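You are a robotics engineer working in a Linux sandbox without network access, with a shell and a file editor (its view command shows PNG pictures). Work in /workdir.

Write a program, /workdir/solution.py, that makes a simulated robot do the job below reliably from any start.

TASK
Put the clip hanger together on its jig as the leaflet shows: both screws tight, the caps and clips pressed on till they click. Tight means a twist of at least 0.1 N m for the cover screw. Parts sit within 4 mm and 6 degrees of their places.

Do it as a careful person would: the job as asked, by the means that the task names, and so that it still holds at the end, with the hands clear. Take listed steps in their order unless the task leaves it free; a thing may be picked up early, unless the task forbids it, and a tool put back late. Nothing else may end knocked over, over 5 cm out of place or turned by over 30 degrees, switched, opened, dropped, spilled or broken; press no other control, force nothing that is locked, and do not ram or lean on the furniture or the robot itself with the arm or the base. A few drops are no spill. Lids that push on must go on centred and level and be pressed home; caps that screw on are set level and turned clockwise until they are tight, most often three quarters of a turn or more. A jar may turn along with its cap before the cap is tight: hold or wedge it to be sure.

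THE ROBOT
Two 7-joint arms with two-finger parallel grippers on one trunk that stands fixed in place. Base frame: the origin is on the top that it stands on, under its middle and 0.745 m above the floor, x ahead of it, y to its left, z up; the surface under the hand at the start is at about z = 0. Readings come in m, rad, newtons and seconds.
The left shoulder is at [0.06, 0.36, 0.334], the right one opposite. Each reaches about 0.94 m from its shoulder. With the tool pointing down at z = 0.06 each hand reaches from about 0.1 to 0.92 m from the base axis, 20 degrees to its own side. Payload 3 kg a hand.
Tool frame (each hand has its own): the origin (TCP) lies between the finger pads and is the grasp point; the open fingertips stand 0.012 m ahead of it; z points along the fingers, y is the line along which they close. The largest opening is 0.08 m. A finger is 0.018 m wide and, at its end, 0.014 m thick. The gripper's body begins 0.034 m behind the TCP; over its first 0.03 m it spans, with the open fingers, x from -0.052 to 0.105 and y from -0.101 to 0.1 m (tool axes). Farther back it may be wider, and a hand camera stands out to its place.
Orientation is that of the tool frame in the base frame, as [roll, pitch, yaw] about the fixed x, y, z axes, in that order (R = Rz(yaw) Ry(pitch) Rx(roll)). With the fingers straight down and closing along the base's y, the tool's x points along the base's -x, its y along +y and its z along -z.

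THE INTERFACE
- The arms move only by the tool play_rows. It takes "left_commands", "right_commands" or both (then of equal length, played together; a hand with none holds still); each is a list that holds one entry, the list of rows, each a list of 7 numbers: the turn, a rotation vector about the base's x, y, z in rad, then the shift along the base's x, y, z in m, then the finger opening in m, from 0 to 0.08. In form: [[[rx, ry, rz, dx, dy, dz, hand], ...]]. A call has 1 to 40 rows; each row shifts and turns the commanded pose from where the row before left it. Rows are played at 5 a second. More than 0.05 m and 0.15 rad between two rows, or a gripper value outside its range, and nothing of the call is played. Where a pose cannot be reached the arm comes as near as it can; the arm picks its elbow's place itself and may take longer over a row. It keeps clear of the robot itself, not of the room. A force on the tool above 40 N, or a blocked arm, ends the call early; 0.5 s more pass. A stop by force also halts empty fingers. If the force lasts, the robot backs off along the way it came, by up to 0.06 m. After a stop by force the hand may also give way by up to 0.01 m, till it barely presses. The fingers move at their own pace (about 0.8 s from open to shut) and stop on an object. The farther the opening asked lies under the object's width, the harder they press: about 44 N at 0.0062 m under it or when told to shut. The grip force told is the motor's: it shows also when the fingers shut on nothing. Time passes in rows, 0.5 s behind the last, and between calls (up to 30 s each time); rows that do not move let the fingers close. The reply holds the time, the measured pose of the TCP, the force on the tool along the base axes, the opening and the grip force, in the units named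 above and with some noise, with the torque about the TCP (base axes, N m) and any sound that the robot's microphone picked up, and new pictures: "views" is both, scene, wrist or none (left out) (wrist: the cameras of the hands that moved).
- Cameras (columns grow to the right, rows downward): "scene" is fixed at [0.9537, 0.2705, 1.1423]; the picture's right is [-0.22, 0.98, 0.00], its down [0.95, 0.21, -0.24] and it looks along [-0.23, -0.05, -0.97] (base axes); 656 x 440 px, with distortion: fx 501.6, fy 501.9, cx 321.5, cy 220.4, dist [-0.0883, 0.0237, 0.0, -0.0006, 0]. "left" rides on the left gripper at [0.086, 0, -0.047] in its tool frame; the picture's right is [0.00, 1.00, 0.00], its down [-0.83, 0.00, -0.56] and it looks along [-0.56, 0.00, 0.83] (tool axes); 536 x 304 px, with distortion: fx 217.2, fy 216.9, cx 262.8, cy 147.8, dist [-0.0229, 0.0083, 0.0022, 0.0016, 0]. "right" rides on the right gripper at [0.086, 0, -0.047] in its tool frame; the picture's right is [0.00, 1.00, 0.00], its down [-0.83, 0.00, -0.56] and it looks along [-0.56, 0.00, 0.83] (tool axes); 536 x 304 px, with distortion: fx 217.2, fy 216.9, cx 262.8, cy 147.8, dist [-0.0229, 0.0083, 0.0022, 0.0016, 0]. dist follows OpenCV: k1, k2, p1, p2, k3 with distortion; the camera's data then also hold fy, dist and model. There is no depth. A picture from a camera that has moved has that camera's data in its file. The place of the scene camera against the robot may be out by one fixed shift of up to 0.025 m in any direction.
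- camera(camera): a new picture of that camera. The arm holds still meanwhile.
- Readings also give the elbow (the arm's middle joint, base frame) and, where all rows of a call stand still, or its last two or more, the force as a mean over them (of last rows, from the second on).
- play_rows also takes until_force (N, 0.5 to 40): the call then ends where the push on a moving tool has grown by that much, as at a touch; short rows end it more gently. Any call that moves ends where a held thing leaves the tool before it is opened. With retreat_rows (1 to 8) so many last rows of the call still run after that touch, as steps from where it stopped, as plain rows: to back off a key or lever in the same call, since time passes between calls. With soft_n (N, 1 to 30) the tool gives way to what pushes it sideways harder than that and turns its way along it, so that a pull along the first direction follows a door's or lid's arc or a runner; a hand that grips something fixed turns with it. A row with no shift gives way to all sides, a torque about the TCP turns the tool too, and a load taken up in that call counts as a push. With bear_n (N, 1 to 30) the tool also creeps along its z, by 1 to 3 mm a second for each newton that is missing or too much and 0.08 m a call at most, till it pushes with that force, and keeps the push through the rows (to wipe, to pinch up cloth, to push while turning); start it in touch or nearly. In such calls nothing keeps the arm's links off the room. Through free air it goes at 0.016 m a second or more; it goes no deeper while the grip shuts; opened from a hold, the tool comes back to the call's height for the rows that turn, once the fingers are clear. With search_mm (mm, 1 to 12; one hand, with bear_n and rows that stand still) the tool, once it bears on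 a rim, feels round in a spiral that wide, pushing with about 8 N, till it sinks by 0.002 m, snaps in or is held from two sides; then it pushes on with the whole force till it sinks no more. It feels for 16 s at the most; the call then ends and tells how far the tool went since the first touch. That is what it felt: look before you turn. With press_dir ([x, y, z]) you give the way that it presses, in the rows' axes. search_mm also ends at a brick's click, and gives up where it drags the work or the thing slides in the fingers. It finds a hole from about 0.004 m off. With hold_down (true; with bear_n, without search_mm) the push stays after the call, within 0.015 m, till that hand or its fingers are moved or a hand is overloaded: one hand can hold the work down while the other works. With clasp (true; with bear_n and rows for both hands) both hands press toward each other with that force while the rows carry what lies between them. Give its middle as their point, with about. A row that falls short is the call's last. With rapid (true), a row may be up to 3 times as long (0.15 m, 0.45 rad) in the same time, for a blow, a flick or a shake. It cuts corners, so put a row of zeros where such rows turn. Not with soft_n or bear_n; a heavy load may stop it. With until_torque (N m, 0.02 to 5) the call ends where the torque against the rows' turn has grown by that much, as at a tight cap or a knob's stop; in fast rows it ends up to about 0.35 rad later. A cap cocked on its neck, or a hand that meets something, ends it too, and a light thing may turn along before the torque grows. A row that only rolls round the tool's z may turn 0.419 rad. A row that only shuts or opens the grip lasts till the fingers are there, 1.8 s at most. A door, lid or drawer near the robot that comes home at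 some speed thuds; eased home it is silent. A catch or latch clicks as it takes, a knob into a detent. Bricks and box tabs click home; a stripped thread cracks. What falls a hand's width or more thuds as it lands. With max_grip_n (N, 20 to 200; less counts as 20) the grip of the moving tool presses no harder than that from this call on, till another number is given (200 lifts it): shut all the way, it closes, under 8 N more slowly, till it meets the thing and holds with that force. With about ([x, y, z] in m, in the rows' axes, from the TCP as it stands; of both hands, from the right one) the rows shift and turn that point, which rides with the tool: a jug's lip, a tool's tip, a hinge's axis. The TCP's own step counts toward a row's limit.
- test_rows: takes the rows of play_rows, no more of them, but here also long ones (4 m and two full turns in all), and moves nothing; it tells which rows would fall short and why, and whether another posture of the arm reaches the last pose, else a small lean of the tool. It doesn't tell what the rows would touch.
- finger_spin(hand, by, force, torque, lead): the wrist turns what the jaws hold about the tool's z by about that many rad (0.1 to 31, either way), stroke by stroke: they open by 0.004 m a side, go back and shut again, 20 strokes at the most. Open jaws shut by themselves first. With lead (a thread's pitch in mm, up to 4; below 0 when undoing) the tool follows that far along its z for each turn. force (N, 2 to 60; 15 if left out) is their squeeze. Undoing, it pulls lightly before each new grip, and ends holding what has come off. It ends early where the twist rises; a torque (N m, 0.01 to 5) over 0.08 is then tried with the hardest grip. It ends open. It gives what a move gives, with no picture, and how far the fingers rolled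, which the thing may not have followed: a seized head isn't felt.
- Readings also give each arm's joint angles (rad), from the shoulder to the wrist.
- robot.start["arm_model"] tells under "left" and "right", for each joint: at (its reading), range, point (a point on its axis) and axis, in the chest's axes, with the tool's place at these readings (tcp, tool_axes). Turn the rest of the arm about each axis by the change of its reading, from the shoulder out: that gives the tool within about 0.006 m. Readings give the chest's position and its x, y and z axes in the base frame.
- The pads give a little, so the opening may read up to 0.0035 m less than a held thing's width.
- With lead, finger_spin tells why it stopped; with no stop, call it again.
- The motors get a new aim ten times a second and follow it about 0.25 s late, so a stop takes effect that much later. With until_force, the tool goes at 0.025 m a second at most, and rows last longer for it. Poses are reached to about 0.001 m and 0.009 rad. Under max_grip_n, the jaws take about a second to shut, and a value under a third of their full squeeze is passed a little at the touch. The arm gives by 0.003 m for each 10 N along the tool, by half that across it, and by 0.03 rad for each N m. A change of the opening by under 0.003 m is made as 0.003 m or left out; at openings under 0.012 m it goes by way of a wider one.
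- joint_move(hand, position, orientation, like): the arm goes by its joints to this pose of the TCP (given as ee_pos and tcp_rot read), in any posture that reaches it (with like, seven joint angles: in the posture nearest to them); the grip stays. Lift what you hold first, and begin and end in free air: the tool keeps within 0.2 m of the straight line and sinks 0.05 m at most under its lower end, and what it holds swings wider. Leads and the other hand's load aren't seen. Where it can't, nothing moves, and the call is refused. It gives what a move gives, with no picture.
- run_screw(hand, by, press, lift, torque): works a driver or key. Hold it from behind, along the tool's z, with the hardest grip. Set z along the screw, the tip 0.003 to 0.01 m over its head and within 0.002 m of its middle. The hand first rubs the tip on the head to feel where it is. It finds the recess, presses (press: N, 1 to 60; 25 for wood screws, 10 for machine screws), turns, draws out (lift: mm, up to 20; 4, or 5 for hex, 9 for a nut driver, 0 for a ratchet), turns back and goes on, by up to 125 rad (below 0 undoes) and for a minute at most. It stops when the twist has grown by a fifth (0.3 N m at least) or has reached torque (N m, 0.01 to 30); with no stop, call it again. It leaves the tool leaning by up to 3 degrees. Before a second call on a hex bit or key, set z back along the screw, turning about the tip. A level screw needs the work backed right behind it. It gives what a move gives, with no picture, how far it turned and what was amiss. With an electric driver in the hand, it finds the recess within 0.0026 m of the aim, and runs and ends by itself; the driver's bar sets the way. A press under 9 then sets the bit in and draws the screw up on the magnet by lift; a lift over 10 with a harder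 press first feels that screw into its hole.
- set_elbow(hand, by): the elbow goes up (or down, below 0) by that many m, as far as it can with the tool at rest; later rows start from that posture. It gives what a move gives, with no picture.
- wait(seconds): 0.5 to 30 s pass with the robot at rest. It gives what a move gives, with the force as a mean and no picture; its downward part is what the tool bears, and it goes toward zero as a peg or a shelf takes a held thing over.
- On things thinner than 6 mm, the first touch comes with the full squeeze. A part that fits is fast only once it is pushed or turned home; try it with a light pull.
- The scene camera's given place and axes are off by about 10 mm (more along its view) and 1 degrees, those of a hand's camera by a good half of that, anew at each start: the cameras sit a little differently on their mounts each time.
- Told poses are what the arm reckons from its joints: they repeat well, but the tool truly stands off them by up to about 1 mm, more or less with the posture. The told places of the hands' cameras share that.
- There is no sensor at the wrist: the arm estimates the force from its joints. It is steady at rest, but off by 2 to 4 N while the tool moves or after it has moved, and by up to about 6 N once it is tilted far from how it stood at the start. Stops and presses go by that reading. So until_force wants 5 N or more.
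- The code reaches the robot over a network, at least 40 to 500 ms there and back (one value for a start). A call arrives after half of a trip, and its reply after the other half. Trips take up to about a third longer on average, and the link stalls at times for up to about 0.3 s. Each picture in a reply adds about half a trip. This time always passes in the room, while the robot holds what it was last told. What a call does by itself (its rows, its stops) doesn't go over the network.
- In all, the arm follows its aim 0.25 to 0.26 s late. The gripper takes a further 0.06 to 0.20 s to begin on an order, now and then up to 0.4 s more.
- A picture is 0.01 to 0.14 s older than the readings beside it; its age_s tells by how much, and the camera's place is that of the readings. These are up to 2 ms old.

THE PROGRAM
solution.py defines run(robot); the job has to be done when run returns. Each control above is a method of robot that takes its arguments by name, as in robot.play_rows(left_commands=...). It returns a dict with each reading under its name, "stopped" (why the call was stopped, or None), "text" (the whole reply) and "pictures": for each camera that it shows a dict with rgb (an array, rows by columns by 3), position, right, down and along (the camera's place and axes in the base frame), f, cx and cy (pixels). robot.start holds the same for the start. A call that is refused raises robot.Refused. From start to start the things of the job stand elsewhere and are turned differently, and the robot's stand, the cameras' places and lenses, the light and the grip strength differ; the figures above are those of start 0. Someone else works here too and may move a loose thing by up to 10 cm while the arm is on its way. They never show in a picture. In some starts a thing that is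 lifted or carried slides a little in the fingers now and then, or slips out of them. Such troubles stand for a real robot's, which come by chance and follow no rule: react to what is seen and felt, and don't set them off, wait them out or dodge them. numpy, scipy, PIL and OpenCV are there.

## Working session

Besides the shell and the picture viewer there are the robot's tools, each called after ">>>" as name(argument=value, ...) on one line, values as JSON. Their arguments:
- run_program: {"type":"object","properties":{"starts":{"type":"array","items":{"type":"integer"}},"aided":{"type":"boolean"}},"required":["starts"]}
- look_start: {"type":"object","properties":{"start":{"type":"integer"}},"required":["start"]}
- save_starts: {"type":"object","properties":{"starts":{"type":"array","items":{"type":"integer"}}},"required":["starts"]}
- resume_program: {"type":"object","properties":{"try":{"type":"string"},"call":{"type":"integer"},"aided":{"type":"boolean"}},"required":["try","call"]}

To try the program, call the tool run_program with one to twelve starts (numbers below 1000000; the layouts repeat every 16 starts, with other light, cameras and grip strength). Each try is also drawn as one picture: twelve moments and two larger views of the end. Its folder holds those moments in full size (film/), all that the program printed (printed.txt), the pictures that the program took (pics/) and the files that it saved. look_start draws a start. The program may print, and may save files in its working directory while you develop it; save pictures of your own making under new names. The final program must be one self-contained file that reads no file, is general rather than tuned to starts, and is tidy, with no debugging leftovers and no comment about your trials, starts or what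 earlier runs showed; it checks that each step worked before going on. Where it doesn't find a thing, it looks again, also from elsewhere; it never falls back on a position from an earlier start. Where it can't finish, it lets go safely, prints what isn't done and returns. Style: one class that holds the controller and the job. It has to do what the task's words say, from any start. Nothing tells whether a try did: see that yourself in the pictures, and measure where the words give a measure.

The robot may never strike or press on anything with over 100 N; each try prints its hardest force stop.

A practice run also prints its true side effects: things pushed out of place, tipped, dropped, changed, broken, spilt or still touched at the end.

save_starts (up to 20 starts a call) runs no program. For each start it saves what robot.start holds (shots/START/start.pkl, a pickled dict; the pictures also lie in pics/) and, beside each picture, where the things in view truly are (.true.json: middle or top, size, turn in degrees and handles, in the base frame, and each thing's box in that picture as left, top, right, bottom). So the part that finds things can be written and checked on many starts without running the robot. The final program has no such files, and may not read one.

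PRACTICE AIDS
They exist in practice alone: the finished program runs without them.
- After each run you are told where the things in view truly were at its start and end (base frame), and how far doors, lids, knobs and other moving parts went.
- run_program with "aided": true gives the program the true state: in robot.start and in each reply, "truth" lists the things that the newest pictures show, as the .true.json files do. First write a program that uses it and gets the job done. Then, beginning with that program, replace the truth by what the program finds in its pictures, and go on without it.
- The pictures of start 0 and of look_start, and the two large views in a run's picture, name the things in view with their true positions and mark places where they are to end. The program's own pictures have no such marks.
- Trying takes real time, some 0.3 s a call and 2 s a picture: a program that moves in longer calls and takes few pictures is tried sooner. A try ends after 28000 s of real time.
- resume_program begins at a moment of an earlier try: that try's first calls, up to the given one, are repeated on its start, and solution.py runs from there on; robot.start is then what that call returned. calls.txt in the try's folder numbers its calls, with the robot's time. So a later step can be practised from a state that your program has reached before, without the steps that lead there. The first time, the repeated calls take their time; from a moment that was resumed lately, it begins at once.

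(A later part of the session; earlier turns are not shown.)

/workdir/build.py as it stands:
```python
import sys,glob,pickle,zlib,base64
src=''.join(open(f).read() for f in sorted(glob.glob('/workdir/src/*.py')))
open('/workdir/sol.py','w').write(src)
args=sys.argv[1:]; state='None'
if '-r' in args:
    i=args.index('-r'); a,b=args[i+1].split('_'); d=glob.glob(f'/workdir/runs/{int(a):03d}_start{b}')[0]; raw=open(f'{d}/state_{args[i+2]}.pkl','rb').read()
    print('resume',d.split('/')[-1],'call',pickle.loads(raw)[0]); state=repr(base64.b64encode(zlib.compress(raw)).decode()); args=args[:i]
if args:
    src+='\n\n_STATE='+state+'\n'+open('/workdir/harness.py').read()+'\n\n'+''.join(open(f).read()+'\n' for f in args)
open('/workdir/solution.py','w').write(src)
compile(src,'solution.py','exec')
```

```bash
cd /workdir && cat harness.py && cat dv.py && cat tru.py && ls runs/077_start316 | head -20
```

```text
import pickle as _pk, base64 as _b64, zlib as _zl, sys as _sys, traceback as _tb
_n=[0]; _tag=['']; _calls=[0]; _seen={}
_view=Assembler.view
def _who():
    f=_sys._getframe(2)
    while f and f.f_code.co_name in('snap','play','move','look','look_on_jig','<listcomp>','_logged','w'): f=f.f_back
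    return f.f_code.co_name.replace('_','')
def _logged(self,camera,picture):
    v=_view(self,camera,picture); _n[0]+=1
    d=dict(vars(v)); d['rgb']=picture['rgb']; d['maps']=None; d['clear']=d['clear'].astype(np.uint8); d['truth']=self.reply.get('truth'); d['time']=self.reply.get('time_s'); d['call']=_calls[0]
    d['things']=[(t.kind,t.pose.copy(),t.fitted) for t in self.things]; d['held']={h:(x.thing.kind,x.pose.copy()) for h,x in self.held.items() if x}
    _pk.dump(d,open(f'view_{_n[0]:03d}_{_who()}{_tag[0]}.pkl','wb')); v.number=_n[0]
    return v
Assembler.view=_logged
_call=Assembler.call
_log=open('log.txt','w') if 'DV' not in globals() else None
def L(*a): print(*a,file=_log,flush=True)
def _counted(self,control,**k):
    r=_call(self,control,**k); _calls[0]+=1
    h=k.get('hand') or ('left' if 'left_commands' in k else 'right')
    o=' '.join(f'{x[:7]}={S(y)}' for x,y in k.items() if 'commands' not in x and x not in('hand','position','orientation'))
    odd={x:y for x,y in r.items() if not (control=='set_elbow' and 'out of reach' in x) and not x.startswith(('left_','right_','chest','stopped in')) and 'joints allow' not in x and x not in('text','pictures','truth','time_s','stopped','stops so far') and not x.startswith('hardest')}
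    L('   #%d %.0fs %s %s %s'%(_calls[0],r['time_s'],_who(),h[0],'' if control=='play_rows' else control),o or '',P(self.hand(h)),'w%.1f'%self.width(h),'F',np.round(r[h+'_contact_force'],0),str(np.round(r[h+'_joint angles'],2)) if self.flipped or control=='joint_move' else 'q%.1f/%d'%(r[h+'_joint angles'][2],1000*r[h+'_elbow'][2]),(r['stopped'] or '').replace('the force on the tool changed by as much as was asked','TOUCH').replace('it sank and bears again, or is held from two sides','SANK').split('; the commanded')[0].replace('stopped in ',''),odd or '')
    return r
Assembler.call=_counted
np.set_printoptions(suppress=True)
def P(T): return 'None' if T is None else '(%.1f %.1f %.1f y%.1f t%.1f)'%(*T[:3,3],yaw_of(T),tilt_of(T))
_KIND={'pinned yoke':('yoke',(0,0,11.5)),'brass hook':('hook',(0,43.5,7)),'left hanger arm':('left arm',(-96.5,-28.5,16.5)),'right hanger arm':('right arm',(96.5,-28.5,16.5)),
 'yoke cover':('cover',(0,0,2.5)),'cranked trouser bar':('bar',(0,-12.5,7.5)),'cover screw':('screw',(0,0,7.5)),'domed cap':('cap',(0,0,8)),'trouser clip':('clip',(0,-10,7)),
 'fittings board':('board',(0,0,9)),'leaflet':('leaflet',(0,96,132.5)),'stubby screwdriver':('screwdriver',None)}
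def true_things(truth):
    if isinstance(truth,dict): truth=truth['things']
    out=[]
    for t in truth or []:
        if t['name'] not in _KIND: continue
        k,c=_KIND[t['name']]; p=1000*np.array(t['centre'])
        T=frame(p[0],p[1],0) if c is None else frame(*p,t['yaw'])@shift(*-np.array(c))
        out.append((k,T,p,t))
    return out
def ERR(a,kind,pose):
    c=apply(pose,_KIND2[kind]); o=[x for x in true_things(a.reply.get('truth')) if x[0]==kind]
    if not o: return ''
    k,T,p,t=min(o,key=lambda x:norm(x[2]-c)); turn=MODELS[kind].turn
    return 'err %s yaw %.1f tilt %s'%((c-p).round(1),(yaw_of(pose)-t['yaw']+turn/2)%turn-turn/2,t['tilt'])
_KIND2={k:c or (0,0,52) for k,c in _KIND.values()}
def save(a,name):
    d={k:v for k,v in vars(a).items() if k not in('robot','reply')}; ms=[t.model for t in a.things]
    for t in a.things: t.model=None
    _pk.dump((_calls[0],_n[0],d),open(f'state_{name}.pkl','wb')); L('STATE',name,_calls[0])
    for t,m in zip(a.things,ms): t.model=m
def restore(robot):
    a=Assembler.__new__(Assembler); _calls[0],_n[0],d=_pk.loads(_zl.decompress(_b64.b64decode(_STATE))); vars(a).update(d); a.robot=robot; a.reply=robot.start
    for t in a.things: t.model=MODELS[t.kind]; t.failures=0
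    a.misses=getattr(a,'misses',[]); a.flipped=False
    return a
def trace(name,show=None,owner=None):
    f=getattr(Assembler,name)
    def w(self,*x,**k):
        r=f(self,*x,**k); L(name,*(S(y) for y in x),'->',S(r),show(self,r,*x) if show else ''); return r
    setattr(Assembler,name,w)
def S(y):
    if isinstance(y,np.ndarray): return P(y) if y.shape==(4,4) else str(y.round(1)) if y.size<8 else 'arr'
    if isinstance(y,(list,tuple)): return '['+' '.join(S(z) for z in y[:6])+']'
    if isinstance(y,SimpleNamespace): return y.kind+P(y.pose) if hasattr(y,'kind') else 'v%s'%y.number if hasattr(y,'number') else '{'+' '.join(k+'='+S(v) for k,v in vars(y).items() if k not in('grasp','grip','play','suits','width'))+'}'
    return '%.2f'%y if isinstance(y,(float,np.floating)) else str(y)
def TX(r): return ' | '.join(l for l in r['text'].split('\n') if not l.startswith(('right_','chest','left_joint','left_elbow','left_ee','left_tcp','truth')))
def TR(a,name):
    t=a.reply.get('truth') or []
    if isinstance(t,dict): t=t['things']
    return [x for x in t if x['name']==name]
_s=spot
def spot(views,kind,*x):
    r=_s(views,kind,*x); L('  spot',kind,'%.2f'%r[0],P(r[1])); return r
_f=fit
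def fit(layers,pose,spread,reaches):
    r=_f(layers,pose,spread,reaches)
    if reaches[-1]==1.5: L('  fit',_who(),[len(l[2]) for l in layers],'%.2f'%r[1],gap(np.eye(4),inv(pose)@r[0]).round(2))
    return r
trace('measure',lambda a,r,t,p,v:ERR(a,t.kind,r[1]))
for _x in('inspect','pick','find_again','put_down','lower','feel','aim_at','insert','take','seek'): trace(_x)
trace('check',lambda a,r,h,t,s:t.kind+str(gap(np.eye(4),inv(s)@t.pose).round(1)))
import pickle,glob,sys,time,os
exec(open('/workdir/sol.py').read())
exec('import pickle as _pk\ndef P'+open('/workdir/harness.py').read().split('def P',1)[1].split('_s=spot')[0])
def rundir(r):
    r=str(r)
    if '_' in r: a,b=r.split('_'); return glob.glob(f'/workdir/runs/{int(a):03d}_start{b}')[0]
    return sorted(glob.glob(f'/workdir/runs/{int(r):03d}_*'))[0]
def lv(f,mount=None):
    d=pickle.load(open(f,'rb')); v=SimpleNamespace(**d); v.raw=v.rgb; v.rgb=v.rgb.astype(np.float32); v.clear=v.clear.astype(np.float32); v.maps=colours(v.rgb,v.cast); v.name=f.split('view_')[-1][:-4]
    if mount: v.pose=v.told@mount[v.camera]
    return v
def views(r,pat='*',cal=True):
    d=rundir(r); m=pickle.load(open(d+'/cal.pkl','rb'))[1] if cal and os.path.exists(d+'/cal.pkl') else None
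    return [lv(f,m) for f in sorted(glob.glob(f'{d}/view_{pat}.pkl'))]
def seen(r): return pickle.load(open(rundir(r)+'/seen.pkl','rb'))
def jigof(r): return pickle.load(open(rundir(r)+'/cal.pkl','rb'))[0]
TH=Assembler.thing
def state(r,name):
    a=Assembler.__new__(Assembler); vars(a).update(pickle.load(open(rundir(r)+f'/state_{name}.pkl','rb'))[2])
    for t in a.things: t.model=MODELS[t.kind]; t.failures=0
    a.misses=[]; a.flipped=False
    return a
SURVEYS=['8_16','8_18','9_19','9_23','9_25','9_27','9_29']
def label(im,t): 
    im=np.ascontiguousarray(np.clip(im,0,255).astype(np.uint8)); cv2.putText(im,str(t),(3,14),0,0.45,(255,0,255),1); return im
def draw(v,kind,T,sc=1,col=(255,0,255),im=None,edges=None):
    if im is None: im=cv2.resize(v.raw,None,fx=sc,fy=sc,interpolation=cv2.INTER_CUBIC)
    for p in project(v,apply(T,((MODELS[kind].edges if MODELS[kind].edges is not None else silhouette(v,MODELS[kind],T)) if edges is None else edges)[:,:3])): cv2.circle(im,tuple(np.int32(np.clip(((p+.5)*sc-.5)*8,-1e6,1e6))),4,col,-1,cv2.LINE_AA,3)
    return im
def crop(v,im,point,w,h,sc=1):
    c=(project(v,np.array(point,float)[None])[0]+.5)*sc
    return cv2.warpAffine(im,np.float32([[1,0,round(w/2-c[0])],[0,1,round(h/2-c[1])]]),(w,h))
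def sheet(f,ims,cols,sc=1):
    ims=[cv2.resize(np.clip(i,0,255).astype(np.uint8),None,fx=sc,fy=sc,interpolation=cv2.INTER_CUBIC if sc>=1 else cv2.INTER_AREA) for i in ims]
    h=max(i.shape[0] for i in ims);w=max(i.shape[1] for i in ims);W=np.zeros((-(-len(ims)//cols)*h,cols*w,3),np.uint8)
    for k,i in enumerate(ims): W[k//cols*h:k//cols*h+i.shape[0],k%cols*w:k%cols*w+i.shape[1]]=i
    cv2.imwrite(f,W[:,:,::-1])
if __name__=='__main__' and sys.argv[0].endswith('dv.py'):
    r=sys.argv[1]; cols=int(sys.argv[2]); sc=float(sys.argv[3])
    vs=[v for q in r.split(',') for p in sys.argv[4:] for v in views(q,p)]
    sheet('/workdir/v/a.png',[label(v.raw.copy(),v.name) for v in vs],cols,sc)
def rebuild(r,v,st='prep'):
    a=state(r,st); a.things=[TH(k,T) for k,T,f in v.things]
    for t,(k,T,f) in zip(a.things,v.things): t.fitted=f
    a.jig=[t for t in a.things if t.kind=='jig'][0]; a.held=dict.fromkeys(HANDS); a.reply={'truth':v.truth}
    for h,(k,T) in v.held.items(): a.held[h]=SimpleNamespace(thing=min((t for t in a.things if t.kind==k and not t.fitted),key=lambda t:norm(t.pose[:3,3]-v.hand[:3,3])),pose=T,width=v.width)
    return a
def at(r,call): return [v for v in (lv(f) for f in sorted(glob.glob(rundir(r)+'/view_*.pkl')) if pickle.load(open(f,'rb'))['call']==call)][0]
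def L(*a): pass
# tru.py RUN_START from to kind... : true places over the views
exec(open('dv.py').read())
last=None
for f in sorted(glob.glob(rundir(sys.argv[1])+'/view_*.pkl')):
    d=pickle.load(open(f,'rb'))
    if not int(sys.argv[2])<=d['call']<=int(sys.argv[3]): continue
    s=' | '.join('%s %s y%s t%s'%(k,p.round().astype(int),t['yaw'],t['tilt']) for k,T,p,t in true_things(d['truth']) if k in sys.argv[4:])
    if s!=last and s: print(d['call'],f.split('_')[-1][:-4],s)
    last=s
calls.txt
film
film.png
log.txt
pics
printed.txt
solution.py
state_bar.pkl
state_cap1.pkl
state_cap2.pkl
state_clip1.pkl
state_cover.pkl
state_hook.pkl
state_leftarm.pkl
state_prep.pkl
state_rightarm.pkl
state_screw1.pkl
state_screw2.pkl
state_secure1.pkl
state_tight.pkl
```

```bash
cd /workdir && for s in 316; do awk '/STEP clip2/{f=1} f' runs/077_start$s/log.txt | cut -c1-190 | head -70; done
```

```text
STEP clip2
   #924 2045s travel l   (763.4 244.0 110.7 y-36.5 t10.3) w79.9 F [0. 1. 0.] q-0.0/471  
   #925 2047s travel l   (788.6 277.8 84.4 y-72.7 t0.7) w79.9 F [-0.  0. -1.] q0.1/468  
   #926 2048s inspect l  views=wrist (788.5 277.7 84.5 y-72.6 t0.7) w79.9 F [-1.  0. -1.] q0.1/468  
  spot clip 0.85 (783.1 289.4 0.0 y155.0 t0.0)
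  spot clip 0.85 (783.1 289.4 0.0 y155.0 t0.0)
  spot clip 0.61 (777.3 293.6 12.0 y150.0 t0.0)
  spot clip 0.52 (812.3 317.2 44.0 y0.0 t0.0)
seek [v120] clip [787.3 279.7   7. ] 60 clip(777.8 276.7 0.0 y107.6 t0.0) True -> (783.1 289.4 0.0 y155.0 t0.0) 
  fit refine [50] 0.98 [ 1.62 -0.48  2.37  2.2  -1.99 -3.47]
  fit refine [50] 0.86 [-1.38 -0.45  0.    0.    0.    0.95]
measure clip(777.8 276.7 0.0 y107.6 t0.0) (783.1 289.4 0.0 y155.0 t0.0) [v120] -> [0.98 (781.9 290.5 2.4 y151.5 t3.0)] err [-0.1 -0.6  1. ] yaw 0.5 tilt 2
  fit refine [50] 0.11 [ 0.69  0.06 -1.05  3.44 -5.83  1.28]
  fit refine [50] 0.09 [-1.5   0.43  0.    0.   -0.    3.99]
measure clip(777.8 276.7 0.0 y107.6 t0.0) (777.8 276.7 0.0 y107.6 t0.0) [v120] -> [0.09 (777.6 275.8 0.0 y112.9 t0.0)] err [ -0.2 -20.4  -1. ] yaw -38.1 tilt 2
inspect left clip(781.9 290.5 2.4 y151.5 t3.0) -> [v120] 
   #927 2052s travel l   (789.4 298.0 87.0 y-28.5 t0.4) w79.9 F [-1.  3.  0.] q-0.1/473  
   #928 2053s inspect l  views=wrist (789.4 297.9 87.0 y-28.6 t0.4) w79.9 F [-1.  2.  0.] q-0.1/473  
  spot clip 0.61 (782.0 289.5 0.4 y150.0 t0.0)
  spot clip 0.61 (784.0 289.1 0.0 y155.0 t0.0)
  spot clip 0.50 (773.2 290.8 12.0 y150.0 t0.0)
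  spot clip 0.51 (794.5 323.2 42.0 y0.0 t0.0)
  spot clip 0.51 (792.0 323.2 44.0 y0.0 t0.0)
seek [v121] clip [786.9 299.4   9. ] 60 clip(781.9 290.5 2.4 y151.5 t3.0) True -> None 
  fit refine [50] 0.80 [-0.09  0.36  0.02 -0.93  0.78  0.3 ]
  fit refine [50] 0.75 [-1.95 -0.57  0.    0.    0.    0.98]
measure clip(781.9 290.5 2.4 y151.5 t3.0) (781.9 290.5 2.4 y151.5 t3.0) [v121] -> [0.75 (783.8 289.7 0.0 y152.8 t0.0)] err [ 1.3 -1.4 -1. ] yaw 1.8 tilt 2
inspect left clip(783.8 289.7 0.0 y152.8 t0.0) -> [v121] 
   #929 2058s travel l   (788.3 297.9 86.0 y-83.1 t0.6) w79.9 F [-1.  1. -0.] q0.1/473  
   #930 2060s travel l   (787.0 298.4 85.0 y-145.3 t0.6) w79.9 F [1. 3. 0.] q0.3/470  
   #931 2062s raiseelbow l set_elbow by=0.30 (787.8 297.7 85.0 y-145.1 t0.6) w79.9 F [0. 2. 1.] q0.3/468  
   #932 2064s travel l   (786.8 297.9 84.6 y152.5 t0.5) w79.9 F [ 1.  1. -3.] q0.5/461  
   #933 2065s raiseelbow l set_elbow by=0.30 (786.6 298.2 84.3 y152.6 t0.5) w79.9 F [0. 2. 0.] q0.4/468  
   #934 2066s inspect l  views=wrist (786.6 298.2 84.1 y152.6 t0.5) w79.9 F [0. 2. 0.] q0.4/468  
  spot clip 0.73 (782.1 291.2 0.0 y150.0 t0.0)
  spot clip 0.73 (782.1 291.2 0.0 y150.0 t0.0)
  spot clip 0.61 (789.1 283.3 12.0 y155.0 t0.0)
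  spot clip 0.26 (814.6 293.7 42.0 y150.0 t0.0)
seek [v122] clip [788.3 298.6   7. ] 60 clip(783.8 289.7 0.0 y152.8 t0.0) True -> (782.1 291.2 0.0 y150.0 t0.0) 
  fit refine [50] 0.98 [-0.1   0.78  0.65  1.15 -1.28  0.65]
  fit refine [50] 0.93 [ 0.2  -0.22  0.   -0.   -0.   -0.86]
measure clip(783.8 289.7 0.0 y152.8 t0.0) (782.1 291.2 0.0 y150.0 t0.0) [v122] -> [0.93 (781.7 290.8 0.0 y149.8 t0.0)] err [-0.2 -0.5 -1. ] yaw -1.2 tilt 2
  fit refine [50] 0.98 [ 1.08  0.59  1.85  1.89 -0.67 -1.58]
  fit refine [50] 0.93 [ 1.22 -0.59  0.   -0.   -0.   -1.41]
measure clip(783.8 289.7 0.0 y152.8 t0.0) (783.8 289.7 0.0 y152.8 t0.0) [v122] -> [0.93 (781.7 290.8 0.0 y149.8 t0.0)] err [-0.2 -0.5 -1. ] yaw -1.2 tilt 2
inspect left clip(781.7 290.8 0.0 y149.8 t0.0) -> [v122] 
   #935 2069s raiseelbow l set_elbow by=0.30 (786.7 298.4 84.2 y152.6 t0.5) w79.9 F [-2.  1.  1.] q0.2/472  
   #936 2071s travel l   (785.1 298.2 84.1 y149.7 t0.5) w79.9 F [ 2.  2. -0.] q0.2/475  
   #937 2072s raiseelbow l set_elbow by=0.30 (785.1 298.3 83.9 y149.7 t0.5) w79.9 F [ 2.  2. -1.] q0.2/475  
   #938 2073s inspect l  views=wrist (785.1 298.3 83.9 y149.7 t0.5) w79.9 F [ 2.  2. -0.] q0.2/475  
  spot clip 0.73 (781.8 290.8 0.0 y150.0 t0.0)
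  spot clip 0.73 (781.8 290.8 0.0 y150.0 t0.0)
  spot clip 0.59 (786.8 282.1 12.0 y150.0 t0.0)
  spot clip 0.26 (814.3 294.6 42.0 y150.0 t0.0)
seek [v123] clip [786.8 299.5   7. ] 60 clip(781.7 290.8 0.0 y149.8 t0.0) True -> (781.8 290.8 0.0 y150.0 t0.0) 
  fit refine [50] 1.00 [-0.05  0.42  0.56  1.72 -0.95  0.9 ]
  fit refine [50] 0.99 [ 0.19 -0.22  0.    0.   -0.   -1.29]
measure clip(781.7 290.8 0.0 y149.8 t0.0) (781.8 290.8 0.0 y150.0 t0.0) [v123] -> [0.99 (781.5 290.7 0.0 y149.6 t0.0)] err [-0.4 -0.7 -1. ] yaw -1.4 tilt 2
  fit refine [50] 1.00 [-0.07  0.38  0.54  1.65 -0.95  1.03]
  fit refine [50] 0.99 [ 0.17 -0.2   0.    0.   -0.   -1.23]
measure clip(781.7 290.8 0.0 y149.8 t0.0) (781.7 290.8 0.0 y149.8 t0.0) [v123] -> [0.99 (781.5 290.7 0.0 y149.6 t0.0)] err [-0.4 -0.7 -1. ] yaw -1.4 tilt 2
inspect left clip(781.5 290.7 0.0 y149.6 t0.0) -> [v123] 
   #939 2075s raiseelbow l set_elbow by=0.30 (785.1 298.3 84.0 y149.7 t0.5) w79.9 F [ 2.  2. -0.] q0.2/475  
   #940 2078s travel l   (781.7 300.8 112.9 y-157.6 t2.3) w79.9 F [-2.  1. -1.] q0.1/487  
   #941 2080s travel l   (778.3 304.6 138.1 y-105.2 t4.6) w79.9 F [-0. -0. -0.] q-0.1/495  
   #942 2082s travel l   (774.8 306.4 163.1 y-52.7 t7.5) w79.9 F [-0.  0. -1.] q-0.3/496  
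   #943 2083s raiseelbow l set_elbow by=0.30 (774.9 307.3 163.2 y-52.6 t7.4) w79.9 F [-1.  1. -2.] q-0.3/496  
   #944 2085s travel l   (771.6 309.7 185.1 y0.1 t10.1) w79.9 F [-2.  1. -2.] q-0.4/492  
   #945 2086s raiseelbow l set_elbow by=0.30 (771.5 309.9 185.1 y-0.1 t10.1) w79.9 F [ 0.  2. -1.] q-0.3/496  
   #946 2088s survey l  views=wrist (771.5 309.7 185.0 y-0.1 t10.1) w79.9 F [ 1.  2. -1.] q-0.3/496  
```

```bash
cd /workdir && for s in 315 316 317 318 319 321 322 323 324; do echo "== $s"; awk '/STEP clip1/{f=1} f' runs/077_start$s/log.txt | grep -E "^(STEP|DROP|pick|take|put_down|insert|check|snap_on|survey|Runtime)" | cut -c1-130 | head -14; done
```

```text
== 315
STEP clip1
pick left clip(813.1 278.5 0.0 y14.0 t0.0) {spot=(0.0 -10.0 5.0 y0.0 t0.0) pose=(0.0 -10.0 17.0 y0.0 t0.0) opening=75.50 cost=0.57
take clip [(750.3 253.9 32.0 y90.0 t0.0)] -> [left (750.3 253.9 32.0 y90.0 t0.0)] 
DROP clip (775.8 248.4 90.2 y90.0 t29.8)
pick left clip(783.3 600.5 0.0 y82.8 t0.0) {spot=(0.0 -10.0 5.0 y0.0 t0.0) pose=(0.0 -10.0 17.0 y0.0 t0.0) opening=75.50 cost=0.57
take clip [(750.3 253.9 32.0 y90.0 t0.0)] -> [left (750.3 253.9 32.0 y90.0 t0.0)] 
insert left (750.3 253.9 32.0 y90.0 t0.0) 10 -> True 
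check left clip(750.9 253.8 30.0 y89.1 t0.0) (750.3 253.9 30.0 y90.0 t0.0) -> True clip[-0.  -0.6  0.  -0.  -0.  -1. ]
snap_on left clip(750.9 253.8 30.0 y89.1 t0.0) (750.3 253.9 32.0 y90.0 t0.0) -> True 
STEP clip2
survey [clip(791.7 169.9 0.0 y45.0 t0.0)] -> None 
pick right clip(887.4 -155.1 -0.2 y177.1 t4.1) {spot=(0.0 -10.0 5.0 y0.0 t0.0) pose=(-0.6 -10.0 19.4 y0.0 t20.0) opening=75.50 cos
pick right clip(906.7 -151.8 0.5 y178.0 t2.3) {spot=(0.0 -10.0 5.0 y0.0 t0.0) pose=(1.7 -10.0 19.9 y0.0 t30.0) opening=75.50 cost=
survey [clip(791.7 169.9 0.0 y45.0 t0.0) clip(1037.4 -330.7 0.0 y70.0 t0.0)] -> None 
== 316
STEP clip1
pick left clip(811.9 297.0 0.0 y126.3 t0.0) {spot=(0.0 -10.0 5.0 y180.0 t0.0) pose=(0.0 -10.0 17.0 y180.0 t0.0) opening=68.50 cost
take clip [(753.6 254.3 32.0 y89.9 t0.0)] -> [left (753.6 254.3 32.0 y89.9 t0.0)] 
pick left clip(798.6 676.2 0.0 y55.4 t0.0) {spot=(0.0 -10.0 5.0 y0.0 t0.0) pose=(2.8 -10.0 18.4 y0.0 t10.0) opening=75.50 cost=1.5
put_down left (747.1 554.8 0.0 y60.0 t0.0) -> None 
pick left clip(746.7 554.2 0.0 y59.9 t0.0) {spot=(0.0 -10.0 5.0 y180.0 t0.0) pose=(0.0 -10.0 17.0 y180.0 t0.0) opening=75.50 cost=
take clip [(753.6 254.3 32.0 y89.9 t0.0)] -> [left (753.6 254.3 32.0 y89.9 t0.0)] 
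insert left (753.6 254.3 32.0 y89.9 t0.0) 10 -> True 
check left clip(753.8 254.6 30.0 y89.8 t0.0) (753.6 254.3 30.0 y89.9 t0.0) -> True clip[ 0.3 -0.2  0.  -0.   0.  -0.1]
snap_on left clip(753.8 254.6 30.0 y89.8 t0.0) (753.6 254.3 32.0 y89.9 t0.0) -> True 
STEP clip2
survey [clip(781.5 290.7 0.0 y149.6 t0.0)] -> None 
survey [clip(781.5 290.7 0.0 y149.6 t0.0) clip(968.9 -33.7 0.6 y-179.9 t7.3)] -> None 
survey [clip(781.5 290.7 0.0 y149.6 t0.0) clip(968.9 -33.7 0.6 y-179.9 t7.3) clip(969.7 -30.5 0.5 y-175.6 t7.8)] -> None 
== 317
STEP clip1
pick left clip(666.6 682.4 -0.0 y24.3 t0.0) {spot=(0.0 -10.0 5.0 y180.0 t0.0) pose=(0.0 -10.0 17.0 y180.0 t0.0) opening=75.50 cost
take clip [(751.0 255.3 32.0 y89.9 t0.0)] -> [left (751.0 255.3 32.0 y89.9 t0.0)] 
DROP clip (770.5 353.3 79.9 y-90.1 t30.2)
pick left clip(754.2 582.4 -0.0 y49.2 t0.0) {spot=(0.0 -10.0 5.0 y0.0 t0.0) pose=(0.0 -10.0 17.0 y0.0 t0.0) opening=75.50 cost=0.5
take clip [(751.0 255.3 32.0 y89.9 t0.0)] -> [left (751.0 255.3 32.0 y89.9 t0.0)] 
insert left (751.0 255.3 32.0 y89.9 t0.0) 10 -> True 
check left clip(750.5 255.5 30.0 y90.8 t0.0) (751.0 255.3 30.0 y89.9 t0.0) -> True clip[ 0.3  0.4  0.  -0.   0.   0.9]
snap_on left clip(750.5 255.5 30.0 y90.8 t0.0) (751.0 255.3 32.0 y89.9 t0.0) -> True 
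STEP clip2
survey [clip(760.8 360.5 0.0 y89.8 t0.0)] -> None 
survey [clip(760.8 360.5 0.0 y89.8 t0.0) clip(957.8 -17.6 0.0 y90.0 t0.0)] -> None 
survey [clip(760.8 360.5 0.0 y89.8 t0.0) clip(957.8 -17.6 0.0 y90.0 t0.0) clip(958.7 -19.0 0.0 y90.0 t0.0)] -> None 
survey [clip(760.8 360.5 0.0 y89.8 t0.0) clip(957.8 -17.6 0.0 y90.0 t0.0) clip(958.7 -19.0 0.0 y90.0 t0.0) clip(958.3 -20.9 0.0 y9
== 318
STEP clip1
pick left clip(512.9 397.7 0.0 y-150.9 t0.0) {spot=(0.0 -10.0 5.0 y0.0 t0.0) pose=(0.0 -10.0 17.0 y0.0 t0.0) opening=75.50 cost=0.
take clip [(752.4 255.9 32.0 y90.3 t0.0)] -> [left (752.4 255.9 32.0 y90.3 t0.0)] 
DROP clip (670.9 309.2 82.1 y90.3 t30.8)
pick left clip(686.1 715.8 0.0 y63.2 t0.0) {spot=(0.0 -10.0 5.0 y0.0 t0.0) pose=(0.0 -10.0 17.0 y0.0 t0.0) opening=75.50 cost=0.57
take clip [(752.4 255.9 32.0 y90.3 t0.0)] -> [left (752.4 255.9 32.0 y90.3 t0.0)] 
insert left (752.4 255.9 32.0 y90.3 t0.0) 10 -> True 
check left clip(751.9 256.4 30.0 y90.0 t0.0) (752.4 255.9 30.0 y90.3 t0.0) -> True clip[ 0.5  0.4  0.  -0.  -0.  -0.2]
snap_on left clip(751.9 256.4 30.0 y90.0 t0.0) (752.4 255.9 32.0 y90.3 t0.0) -> True 
STEP clip2
survey [clip(626.4 324.6 12.0 y110.0 t0.0)] -> None 
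survey [clip(626.4 324.6 12.0 y110.0 t0.0) clip(626.4 324.6 12.0 y110.0 t0.0)] -> None 
survey [clip(626.4 324.6 12.0 y110.0 t0.0) clip(626.4 324.6 12.0 y110.0 t0.0) clip(626.2 324.9 12.0 y110.0 t0.0)] -> None 
survey [clip(626.4 324.6 12.0 y110.0 t0.0) clip(626.4 324.6 12.0 y110.0 t0.0) clip(626.2 324.9 12.0 y110.0 t0.0) clip(626.0 324.3 
== 319
STEP clip1
pick left clip(510.6 324.2 0.0 y-177.5 t0.0) {spot=(0.0 -10.0 5.0 y0.0 t0.0) pose=(0.0 -10.0 17.0 y0.0 t0.0) opening=75.50 cost=0.
take clip [(751.5 255.7 32.0 y89.5 t0.0)] -> [left (751.5 255.7 32.0 y89.5 t0.0)] 
DROP clip (737.6 258.3 85.7 y89.5 t38.0)
survey [clip(725.5 249.1 12.0 y89.3 t0.0)] -> None 
pick left clip(755.6 630.6 0.0 y44.4 t0.0) {spot=(0.0 -10.0 5.0 y0.0 t0.0) pose=(0.0 -10.0 17.0 y0.0 t0.0) opening=75.50 cost=0.57
take clip [(751.5 255.7 32.0 y89.5 t0.0)] -> [left (751.5 255.7 32.0 y89.5 t0.0)] 
pick left clip(740.2 602.7 0.0 y59.1 t0.0) {spot=(0.0 -10.0 5.0 y0.0 t0.0) pose=(0.0 -10.0 17.0 y0.0 t0.0) opening=75.50 cost=0.57
take clip [(751.5 255.7 32.0 y89.5 t0.0)] -> [left (751.5 255.7 32.0 y89.5 t0.0)] 
insert left (751.5 255.7 32.0 y89.5 t0.0) 10 -> True 
check left clip(750.7 255.8 30.0 y89.9 t0.0) (751.5 255.7 30.0 y89.5 t0.0) -> True clip[ 0.1  0.8  0.  -0.  -0.   0.4]
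snap_on left clip(750.7 255.8 30.0 y89.9 t0.0) (751.5 255.7 32.0 y89.5 t0.0) -> True 
STEP clip2
survey [clip(962.9 -25.8 1.8 y-179.5 t9.0)] -> None 
== 321
STEP clip1
pick left clip(486.5 381.9 0.4 y-166.8 t1.2) {spot=(0.0 -10.0 5.0 y0.0 t0.0) pose=(0.0 -10.0 17.0 y0.0 t0.0) opening=75.50 cost=0.
take clip [(752.0 257.5 32.0 y90.2 t0.0)] -> [left (752.0 257.5 32.0 y90.2 t0.0)] 
DROP clip (710.0 275.2 84.0 y90.2 t39.9)
pick left clip(785.4 655.6 0.0 y-168.2 t0.0) {spot=(0.0 -10.0 5.0 y0.0 t0.0) pose=(0.0 -10.0 17.0 y0.0 t0.0) opening=75.50 cost=0.
take clip [(752.0 257.5 32.0 y90.2 t0.0)] -> [left (752.0 257.5 32.0 y90.2 t0.0)] 
pick left clip(791.7 625.3 1.0 y-130.3 t1.2) {spot=(0.0 -10.0 5.0 y0.0 t0.0) pose=(0.0 -10.0 17.0 y0.0 t0.0) opening=75.50 cost=0.
take clip [(752.0 257.5 32.0 y90.2 t0.0)] -> [left (752.0 257.5 32.0 y90.2 t0.0)] 
insert left (752.0 257.5 32.0 y90.2 t0.0) 10 -> True 
check left clip(751.5 256.6 30.0 y89.3 t0.0) (752.0 257.5 30.0 y90.2 t0.0) -> True clip[-0.9  0.5  0.  -0.   0.  -0.9]
snap_on left clip(751.5 256.6 30.0 y89.3 t0.0) (752.0 257.5 32.0 y90.2 t0.0) -> True 
STEP clip2
survey [clip(700.8 265.4 12.0 y90.4 t0.0)] -> None 
== 322
STEP clip1
pick left clip(759.3 602.0 0.4 y175.4 t0.4) {spot=(0.0 -10.0 5.0 y0.0 t0.0) pose=(0.0 -10.0 17.0 y0.0 t0.0) opening=75.50 cost=0.5
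take clip [(750.8 256.0 32.0 y90.1 t0.0)] -> [left (750.8 256.0 32.0 y90.1 t0.0)] 
pick left clip(767.9 465.3 0.0 y-8.7 t0.0) {spot=(0.0 -10.0 5.0 y0.0 t0.0) pose=(0.0 -10.0 17.0 y0.0 t0.0) opening=75.50 cost=0.57
take clip [(750.8 256.0 32.0 y90.1 t0.0)] -> [left (750.8 256.0 32.0 y90.1 t0.0)] 
insert left (750.8 256.0 32.0 y90.1 t0.0) 10 -> True 
check left clip(751.7 256.8 30.0 y90.0 t0.0) (750.8 256.0 30.0 y90.1 t0.0) -> True clip[ 0.8 -1.   0.  -0.  -0.  -0.1]
snap_on left clip(751.7 256.8 30.0 y90.0 t0.0) (750.8 256.0 32.0 y90.1 t0.0) -> True 
STEP clip2
pick left clip(696.0 669.4 0.0 y177.3 t0.0) {spot=(0.0 -10.0 5.0 y0.0 t0.0) pose=(2.8 -10.0 18.4 y0.0 t10.0) opening=75.50 cost=1.
put_down left (695.1 540.4 0.0 y180.0 t0.0) -> None 
pick left clip(695.3 539.3 0.0 y179.8 t0.0) {spot=(0.0 -10.0 5.0 y180.0 t0.0) pose=(0.0 -10.0 17.0 y180.0 t0.0) opening=75.50 cost
take clip [(751.2 86.0 32.0 y90.2 t0.0)] -> [left (751.2 86.0 32.0 y90.2 t0.0)] 
DROP clip (752.4 176.7 94.7 y-89.8 t32.4)
== 323
STEP clip1
pick left clip(565.8 442.3 0.0 y-177.5 t0.0) {spot=(0.0 -10.0 5.0 y0.0 t0.0) pose=(0.0 -10.0 17.0 y0.0 t0.0) opening=75.50 cost=0.
take clip [(753.5 254.1 32.0 y89.9 t0.0)] -> [left (753.5 254.1 32.0 y89.9 t0.0)] 
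DROP clip (673.1 332.6 88.9 y89.9 t28.7)
pick left clip(590.2 611.6 0.0 y3.6 t0.0) {spot=(0.0 -10.0 5.0 y0.0 t0.0) pose=(0.0 -10.0 17.0 y0.0 t0.0) opening=75.50 cost=0.57}
take clip [(753.5 254.1 32.0 y89.9 t0.0)] -> [left (753.5 254.1 32.0 y89.9 t0.0)] 
insert left (753.5 254.1 32.0 y89.9 t0.0) 10 -> True 
check left clip(753.6 254.7 30.0 y90.2 t0.0) (753.5 254.1 30.0 y89.9 t0.0) -> True clip[ 0.6 -0.1  0.  -0.  -0.   0.3]
snap_on left clip(753.6 254.7 30.0 y90.2 t0.0) (753.5 254.1 32.0 y89.9 t0.0) -> True 
STEP clip2
survey [clip(661.3 322.8 12.0 y89.9 t0.0)] -> None 
survey [clip(661.3 322.8 12.0 y89.9 t0.0) clip(678.5 399.0 0.0 y40.0 t0.0)] -> None 
survey [clip(661.3 322.8 12.0 y89.9 t0.0) clip(678.5 399.0 0.0 y40.0 t0.0) clip(678.5 399.8 0.0 y35.0 t0.0)] -> None 
survey [clip(661.3 322.8 12.0 y89.9 t0.0) clip(678.5 399.0 0.0 y40.0 t0.0) clip(678.5 399.8 0.0 y35.0 t0.0) clip(678.2 398.5 0.0 y
== 324
STEP clip1
pick left clip(708.5 707.8 -0.0 y58.9 t0.0) {spot=(0.0 -10.0 5.0 y180.0 t0.0) pose=(0.0 -10.0 17.0 y180.0 t0.0) opening=75.50 cost
take clip [(751.1 256.5 32.0 y89.9 t0.0)] -> [left (751.1 256.5 32.0 y89.9 t0.0)] 
DROP clip (756.3 354.0 76.2 y-90.1 t29.8)
pick left clip(798.8 362.8 -0.0 y-11.9 t0.0) {spot=(0.0 -10.0 5.0 y0.0 t0.0) pose=(0.0 -10.0 17.0 y0.0 t0.0) opening=75.50 cost=0.
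survey [clip(795.0 348.2 0.0 y170.0 t0.0)] -> None 
pick left clip(353.6 368.7 0.0 y151.9 t0.0) {spot=(0.0 -10.0 4.0 y90.0 t0.0) pose=(0.0 -9.4 18.4 y90.0 t20.0) opening=38.00 cost=3
put_down left (468.6 361.1 0.0 y150.1 t0.0) -> None 
pick left clip(477.8 379.3 0.0 y-29.9 t0.0) {spot=(0.0 -10.0 5.0 y0.0 t0.0) pose=(0.0 -10.0 17.0 y0.0 t0.0) opening=75.50 cost=0.5
take clip [(751.1 256.5 32.0 y89.9 t0.0)] -> [left (751.1 256.5 32.0 y89.9 t0.0)] 
insert left (751.1 256.5 32.0 y89.9 t0.0) 10 -> True 
check left clip(751.3 256.1 30.0 y90.8 t0.0) (751.1 256.5 30.0 y89.9 t0.0) -> True clip[-0.4 -0.2  0.  -0.   0.   0.9]
snap_on left clip(751.3 256.1 30.0 y90.8 t0.0) (751.1 256.5 32.0 y89.9 t0.0) -> True 
STEP clip2
```

```bash
cd /workdir && python3 build.py && for s in 315 316 317 318 319 321 322 323 324; do echo "== $s"; c=$(grep "STATE secure1" runs/077_start$s/log.txt | awk '{print $3}'); python3 tru.py 77_$s $c 3000 clip | awk -F'clip' '{print}' | cut -c1-150 | awk 'NR<=0{print} {l[NR]=$0} END{for(i=NR-2;i<=NR;i++)print l[i]}'; done
```

```text
== 315
850 aimat clip [801 166   7] y46.0 t180 | clip [760 255  73] y90.0 t0
852 aimat clip [801 166   7] y46.0 t180 | clip [761 255  54] y90.0 t0
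873 review clip [801 166   7] y46.0 t180 | clip [762 255  39] y89.0 t1
== 316
896 aimat clip [762 255  74] y90.0 t0 | clip [787 300   8] y151.0 t2
898 aimat clip [765 254  54] y90.0 t0 | clip [787 300   8] y151.0 t2
923 review clip [763 254  39] y90.0 t1 | clip [787 300   8] y151.0 t2
== 317
821 aimat clip [760 256  74] y90.0 t1 | clip [749 454   7] y174.0 t180
823 aimat clip [760 256  55] y90.0 t1 | clip [749 454   7] y174.0 t180
846 review clip [761 255  39] y91.0 t1 | clip [749 454   7] y174.0 t180
== 318
806 aimat clip [638 328  19] y-67.0 t180 | clip [762 257  74] y90.0 t0
808 aimat clip [638 328  19] y-67.0 t180 | clip [762 256  55] y90.0 t0
827 review clip [638 328  19] y-67.0 t180 | clip [763 255  39] y90.0 t1
== 319
1041 inspect clip [762 255  39] y90.0 t1 | clip [614  68  24] y-138.0 t90
1059 inspect clip [762 255  39] y90.0 t1 | clip [610  56  19] y-56.0 t0
1080 inspect clip [762 255  39] y90.0 t1 | clip [699  67  37] y88.0 t0
== 321
856 aimat clip [761 257  72] y90.0 t2 | clip [705 251  34] y83.0 t33
858 aimat clip [761 256  54] y90.0 t2 | clip [705 251  34] y83.0 t33
886 review clip [762 255  39] y89.0 t1 | clip [704 243  30] y90.0 t22
== 322
1024 aimat clip [762 256  39] y90.0 t1 | clip [760  82  79] y-90.0 t175
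1026 aimat clip [762 256  39] y90.0 t1 | clip [760  82  60] y-90.0 t175
1057 review clip [762 255  39] y90.0 t1 | clip [801 150   7] y-179.0 t180
== 323
955 aimat clip [684 392  14] y-149.0 t168 | clip [764 254  75] y90.0 t0
957 aimat clip [684 392  14] y-149.0 t168 | clip [764 253  55] y90.0 t0
982 review clip [684 392  14] y-149.0 t168 | clip [763 254  39] y90.0 t1
== 324
960 aimat clip [763 256  54] y91.0 t0 | clip [799 359   7] y168.0 t180
979 review clip [763 256  39] y91.0 t1 | clip [799 359   7] y168.0 t180
1040 inspect clip [763 256  39] y91.0 t1 | clip [793 432   7] y170.0 t180
```

```bash
cd /workdir && for s in 316 322; do echo "== $s"; awk '/STEP clip1/{f=1} f' runs/077_start$s/log.txt | awk '/^take/{n++} n==1' | cut -c1-170 | head -9; done; for s in 319 321; do echo "== $s"; awk '/STEP clip1/{f=1} f' runs/077_start$s/log.txt | awk '/^take/{n++} n==2' | cut -c1-170 | head -9; done; grep -il "slip" runs/07[0-7]*/printed.txt | wc -l; cat runs/077_start316/printed.txt | cut -c1-300
```

```text
== 316
take clip [(753.6 254.3 32.0 y89.9 t0.0)] -> [left (753.6 254.3 32.0 y89.9 t0.0)] 
   #860 1936s travel l   (787.4 275.4 72.3 y-72.4 t14.4) w0.0 F [ 0.  3. -1.] q0.0/457 row 6 (left hand): the held thing left the tool 
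   #861 1937s setfingers l   (787.5 275.6 72.3 y-72.4 t14.4) w70.8 F [-0.  3. -1.] q0.0/457  
   #862 1939s letgo l   (787.3 275.4 102.3 y-72.4 t14.4) w70.8 F [-0.  2. -2.] q0.0/471  
   #863 1944s travel l   (799.1 464.7 85.8 y-12.4 t11.7) w79.9 F [-2.  3.  0.] q-0.2/466  
   #864 1945s raiseelbow l set_elbow by=0.30 (799.3 464.9 85.4 y-12.5 t11.7) w79.9 F [-2.  2.  1.] q-0.2/466  
   #865 1947s travel l   (813.1 678.9 61.7 y55.0 t9.8) w79.9 F [-0.  4.  0.] q-0.3/362  
   #866 1948s raiseelbow l set_elbow by=0.30 (813.1 678.6 61.7 y55.0 t9.8) w79.9 F [-0.  3.  0.] q-0.3/362  
   #867 1950s inspect l  views=wrist (813.1 678.6 61.7 y55.0 t9.8) w79.9 F [-0.  3.  0.] q-0.3/362  
== 322
take clip [(750.8 256.0 32.0 y90.1 t0.0)] -> [left (750.8 256.0 32.0 y90.1 t0.0)] 
   #820 1786s raiseelbow l set_elbow by=0.30 (759.9 611.2 16.6 y175.7 t0.6) w62.9 F [0. 2. 1.] q0.2/415  
   #821 1788s travel l   (763.7 562.3 46.5 y-135.3 t5.7) w62.9 F [0. 1. 1.] q0.1/443  
   #822 1790s travel l   (767.4 506.9 48.4 y-78.9 t12.6) w62.9 F [-0.  1.  0.] q0.0/452  
   #823 1793s travel l   (771.3 450.6 58.5 y-22.3 t18.8) w37.5 F [-0.  0.  1.] q-0.1/458 row 8 (left hand): the held thing left the tool 
   #824 1795s setfingers l   (771.2 450.8 58.3 y-22.3 t18.8) w71.3 F [ 1.  1. -1.] q-0.1/458  
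   #825 1796s letgo l   (771.3 450.5 88.7 y-22.2 t18.7) w71.3 F [ 0.  0. -0.] q-0.1/476  
   #826 1799s travel l   (789.2 437.8 58.8 y-22.0 t0.2) w79.9 F [-0.  1.  1.] q-0.2/453  
   #827 1800s raiseelbow l set_elbow by=0.30 (789.0 438.1 58.8 y-22.0 t0.1) w79.9 F [-0.  1.  0.] q-0.2/453  
== 319
take clip [(751.5 255.7 32.0 y89.5 t0.0)] -> [left (751.5 255.7 32.0 y89.5 t0.0)] 
   #921 2012s travel l   (763.0 552.2 44.2 y53.0 t0.1) w6.0 F [-2. -0.  2.] q-0.1/452 row 4 (left hand): the held thing left the tool 
   #922 2013s setfingers l   (762.9 552.1 44.2 y53.0 t0.2) w71.1 F [-2. -2.  2.] q-0.1/452  
   #923 2014s letgo l   (762.5 551.7 73.8 y53.0 t0.1) w71.1 F [-0. -0.  0.] q-0.2/470  
   #924 2028s raiseelbow l set_elbow by=0.30 (762.7 551.8 73.8 y53.0 t0.2) w71.1 F [-0. -0.  1.] q-0.2/470  
   #925 2029s travel l   (773.9 567.1 59.0 y53.0 t0.2) w80.1 F [-1.  0.  2.] q-0.2/446  
   #926 2030s raiseelbow l set_elbow by=0.30 (773.7 566.7 59.0 y53.0 t0.2) w80.1 F [-1.  0.  1.] q-0.2/446  
   #927 2031s inspect l  views=wrist (773.7 566.7 58.9 y53.0 t0.2) w80.1 F [-1.  0.  1.] q-0.2/446  
  spot clip 0.89 (739.2 602.0 0.0 y60.0 t0.0)
== 321
take clip [(752.0 257.5 32.0 y90.2 t0.0)] -> [left (752.0 257.5 32.0 y90.2 t0.0)] 
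   #830 1824s raiseelbow l set_elbow by=0.30 (784.7 665.9 17.0 y-167.7 t0.2) w62.9 F [ 0. -3.  1.] q0.3/346  
   #831 1826s travel l   (781.1 596.1 45.7 y-123.5 t0.4) w4.6 F [-0. -3.  1.] q0.2/418 row 7 (left hand): the held thing left the tool 
   #832 1827s setfingers l   (781.0 596.0 45.4 y-123.5 t0.3) w71.3 F [-1. -3.  1.] q0.2/418  
   #833 1829s letgo l   (780.8 595.9 75.3 y-123.5 t0.3) w71.3 F [ 0. -1. -0.] q0.2/436  
   #834 1830s raiseelbow l set_elbow by=0.30 (780.9 595.8 75.3 y-123.5 t0.3) w71.3 F [ 0. -1. -0.] q0.2/436  
   #835 1833s travel l   (784.0 599.7 72.0 y-68.7 t0.1) w79.9 F [ 1. -2. -1.] q0.1/431  
   #836 1835s travel l   (787.6 605.4 66.5 y-5.9 t0.3) w79.9 F [ 2. -4. -1.] q-0.1/419  
   #837 1838s travel l   (790.4 609.8 59.7 y56.5 t0.1) w79.9 F [ 0. -3. -1.] q-0.3/404  
1
Stopped: the clip could not be taken. Not done: left clip, checking the caps.
['clip1 923/2041'] 1455 calls 5887s real
```

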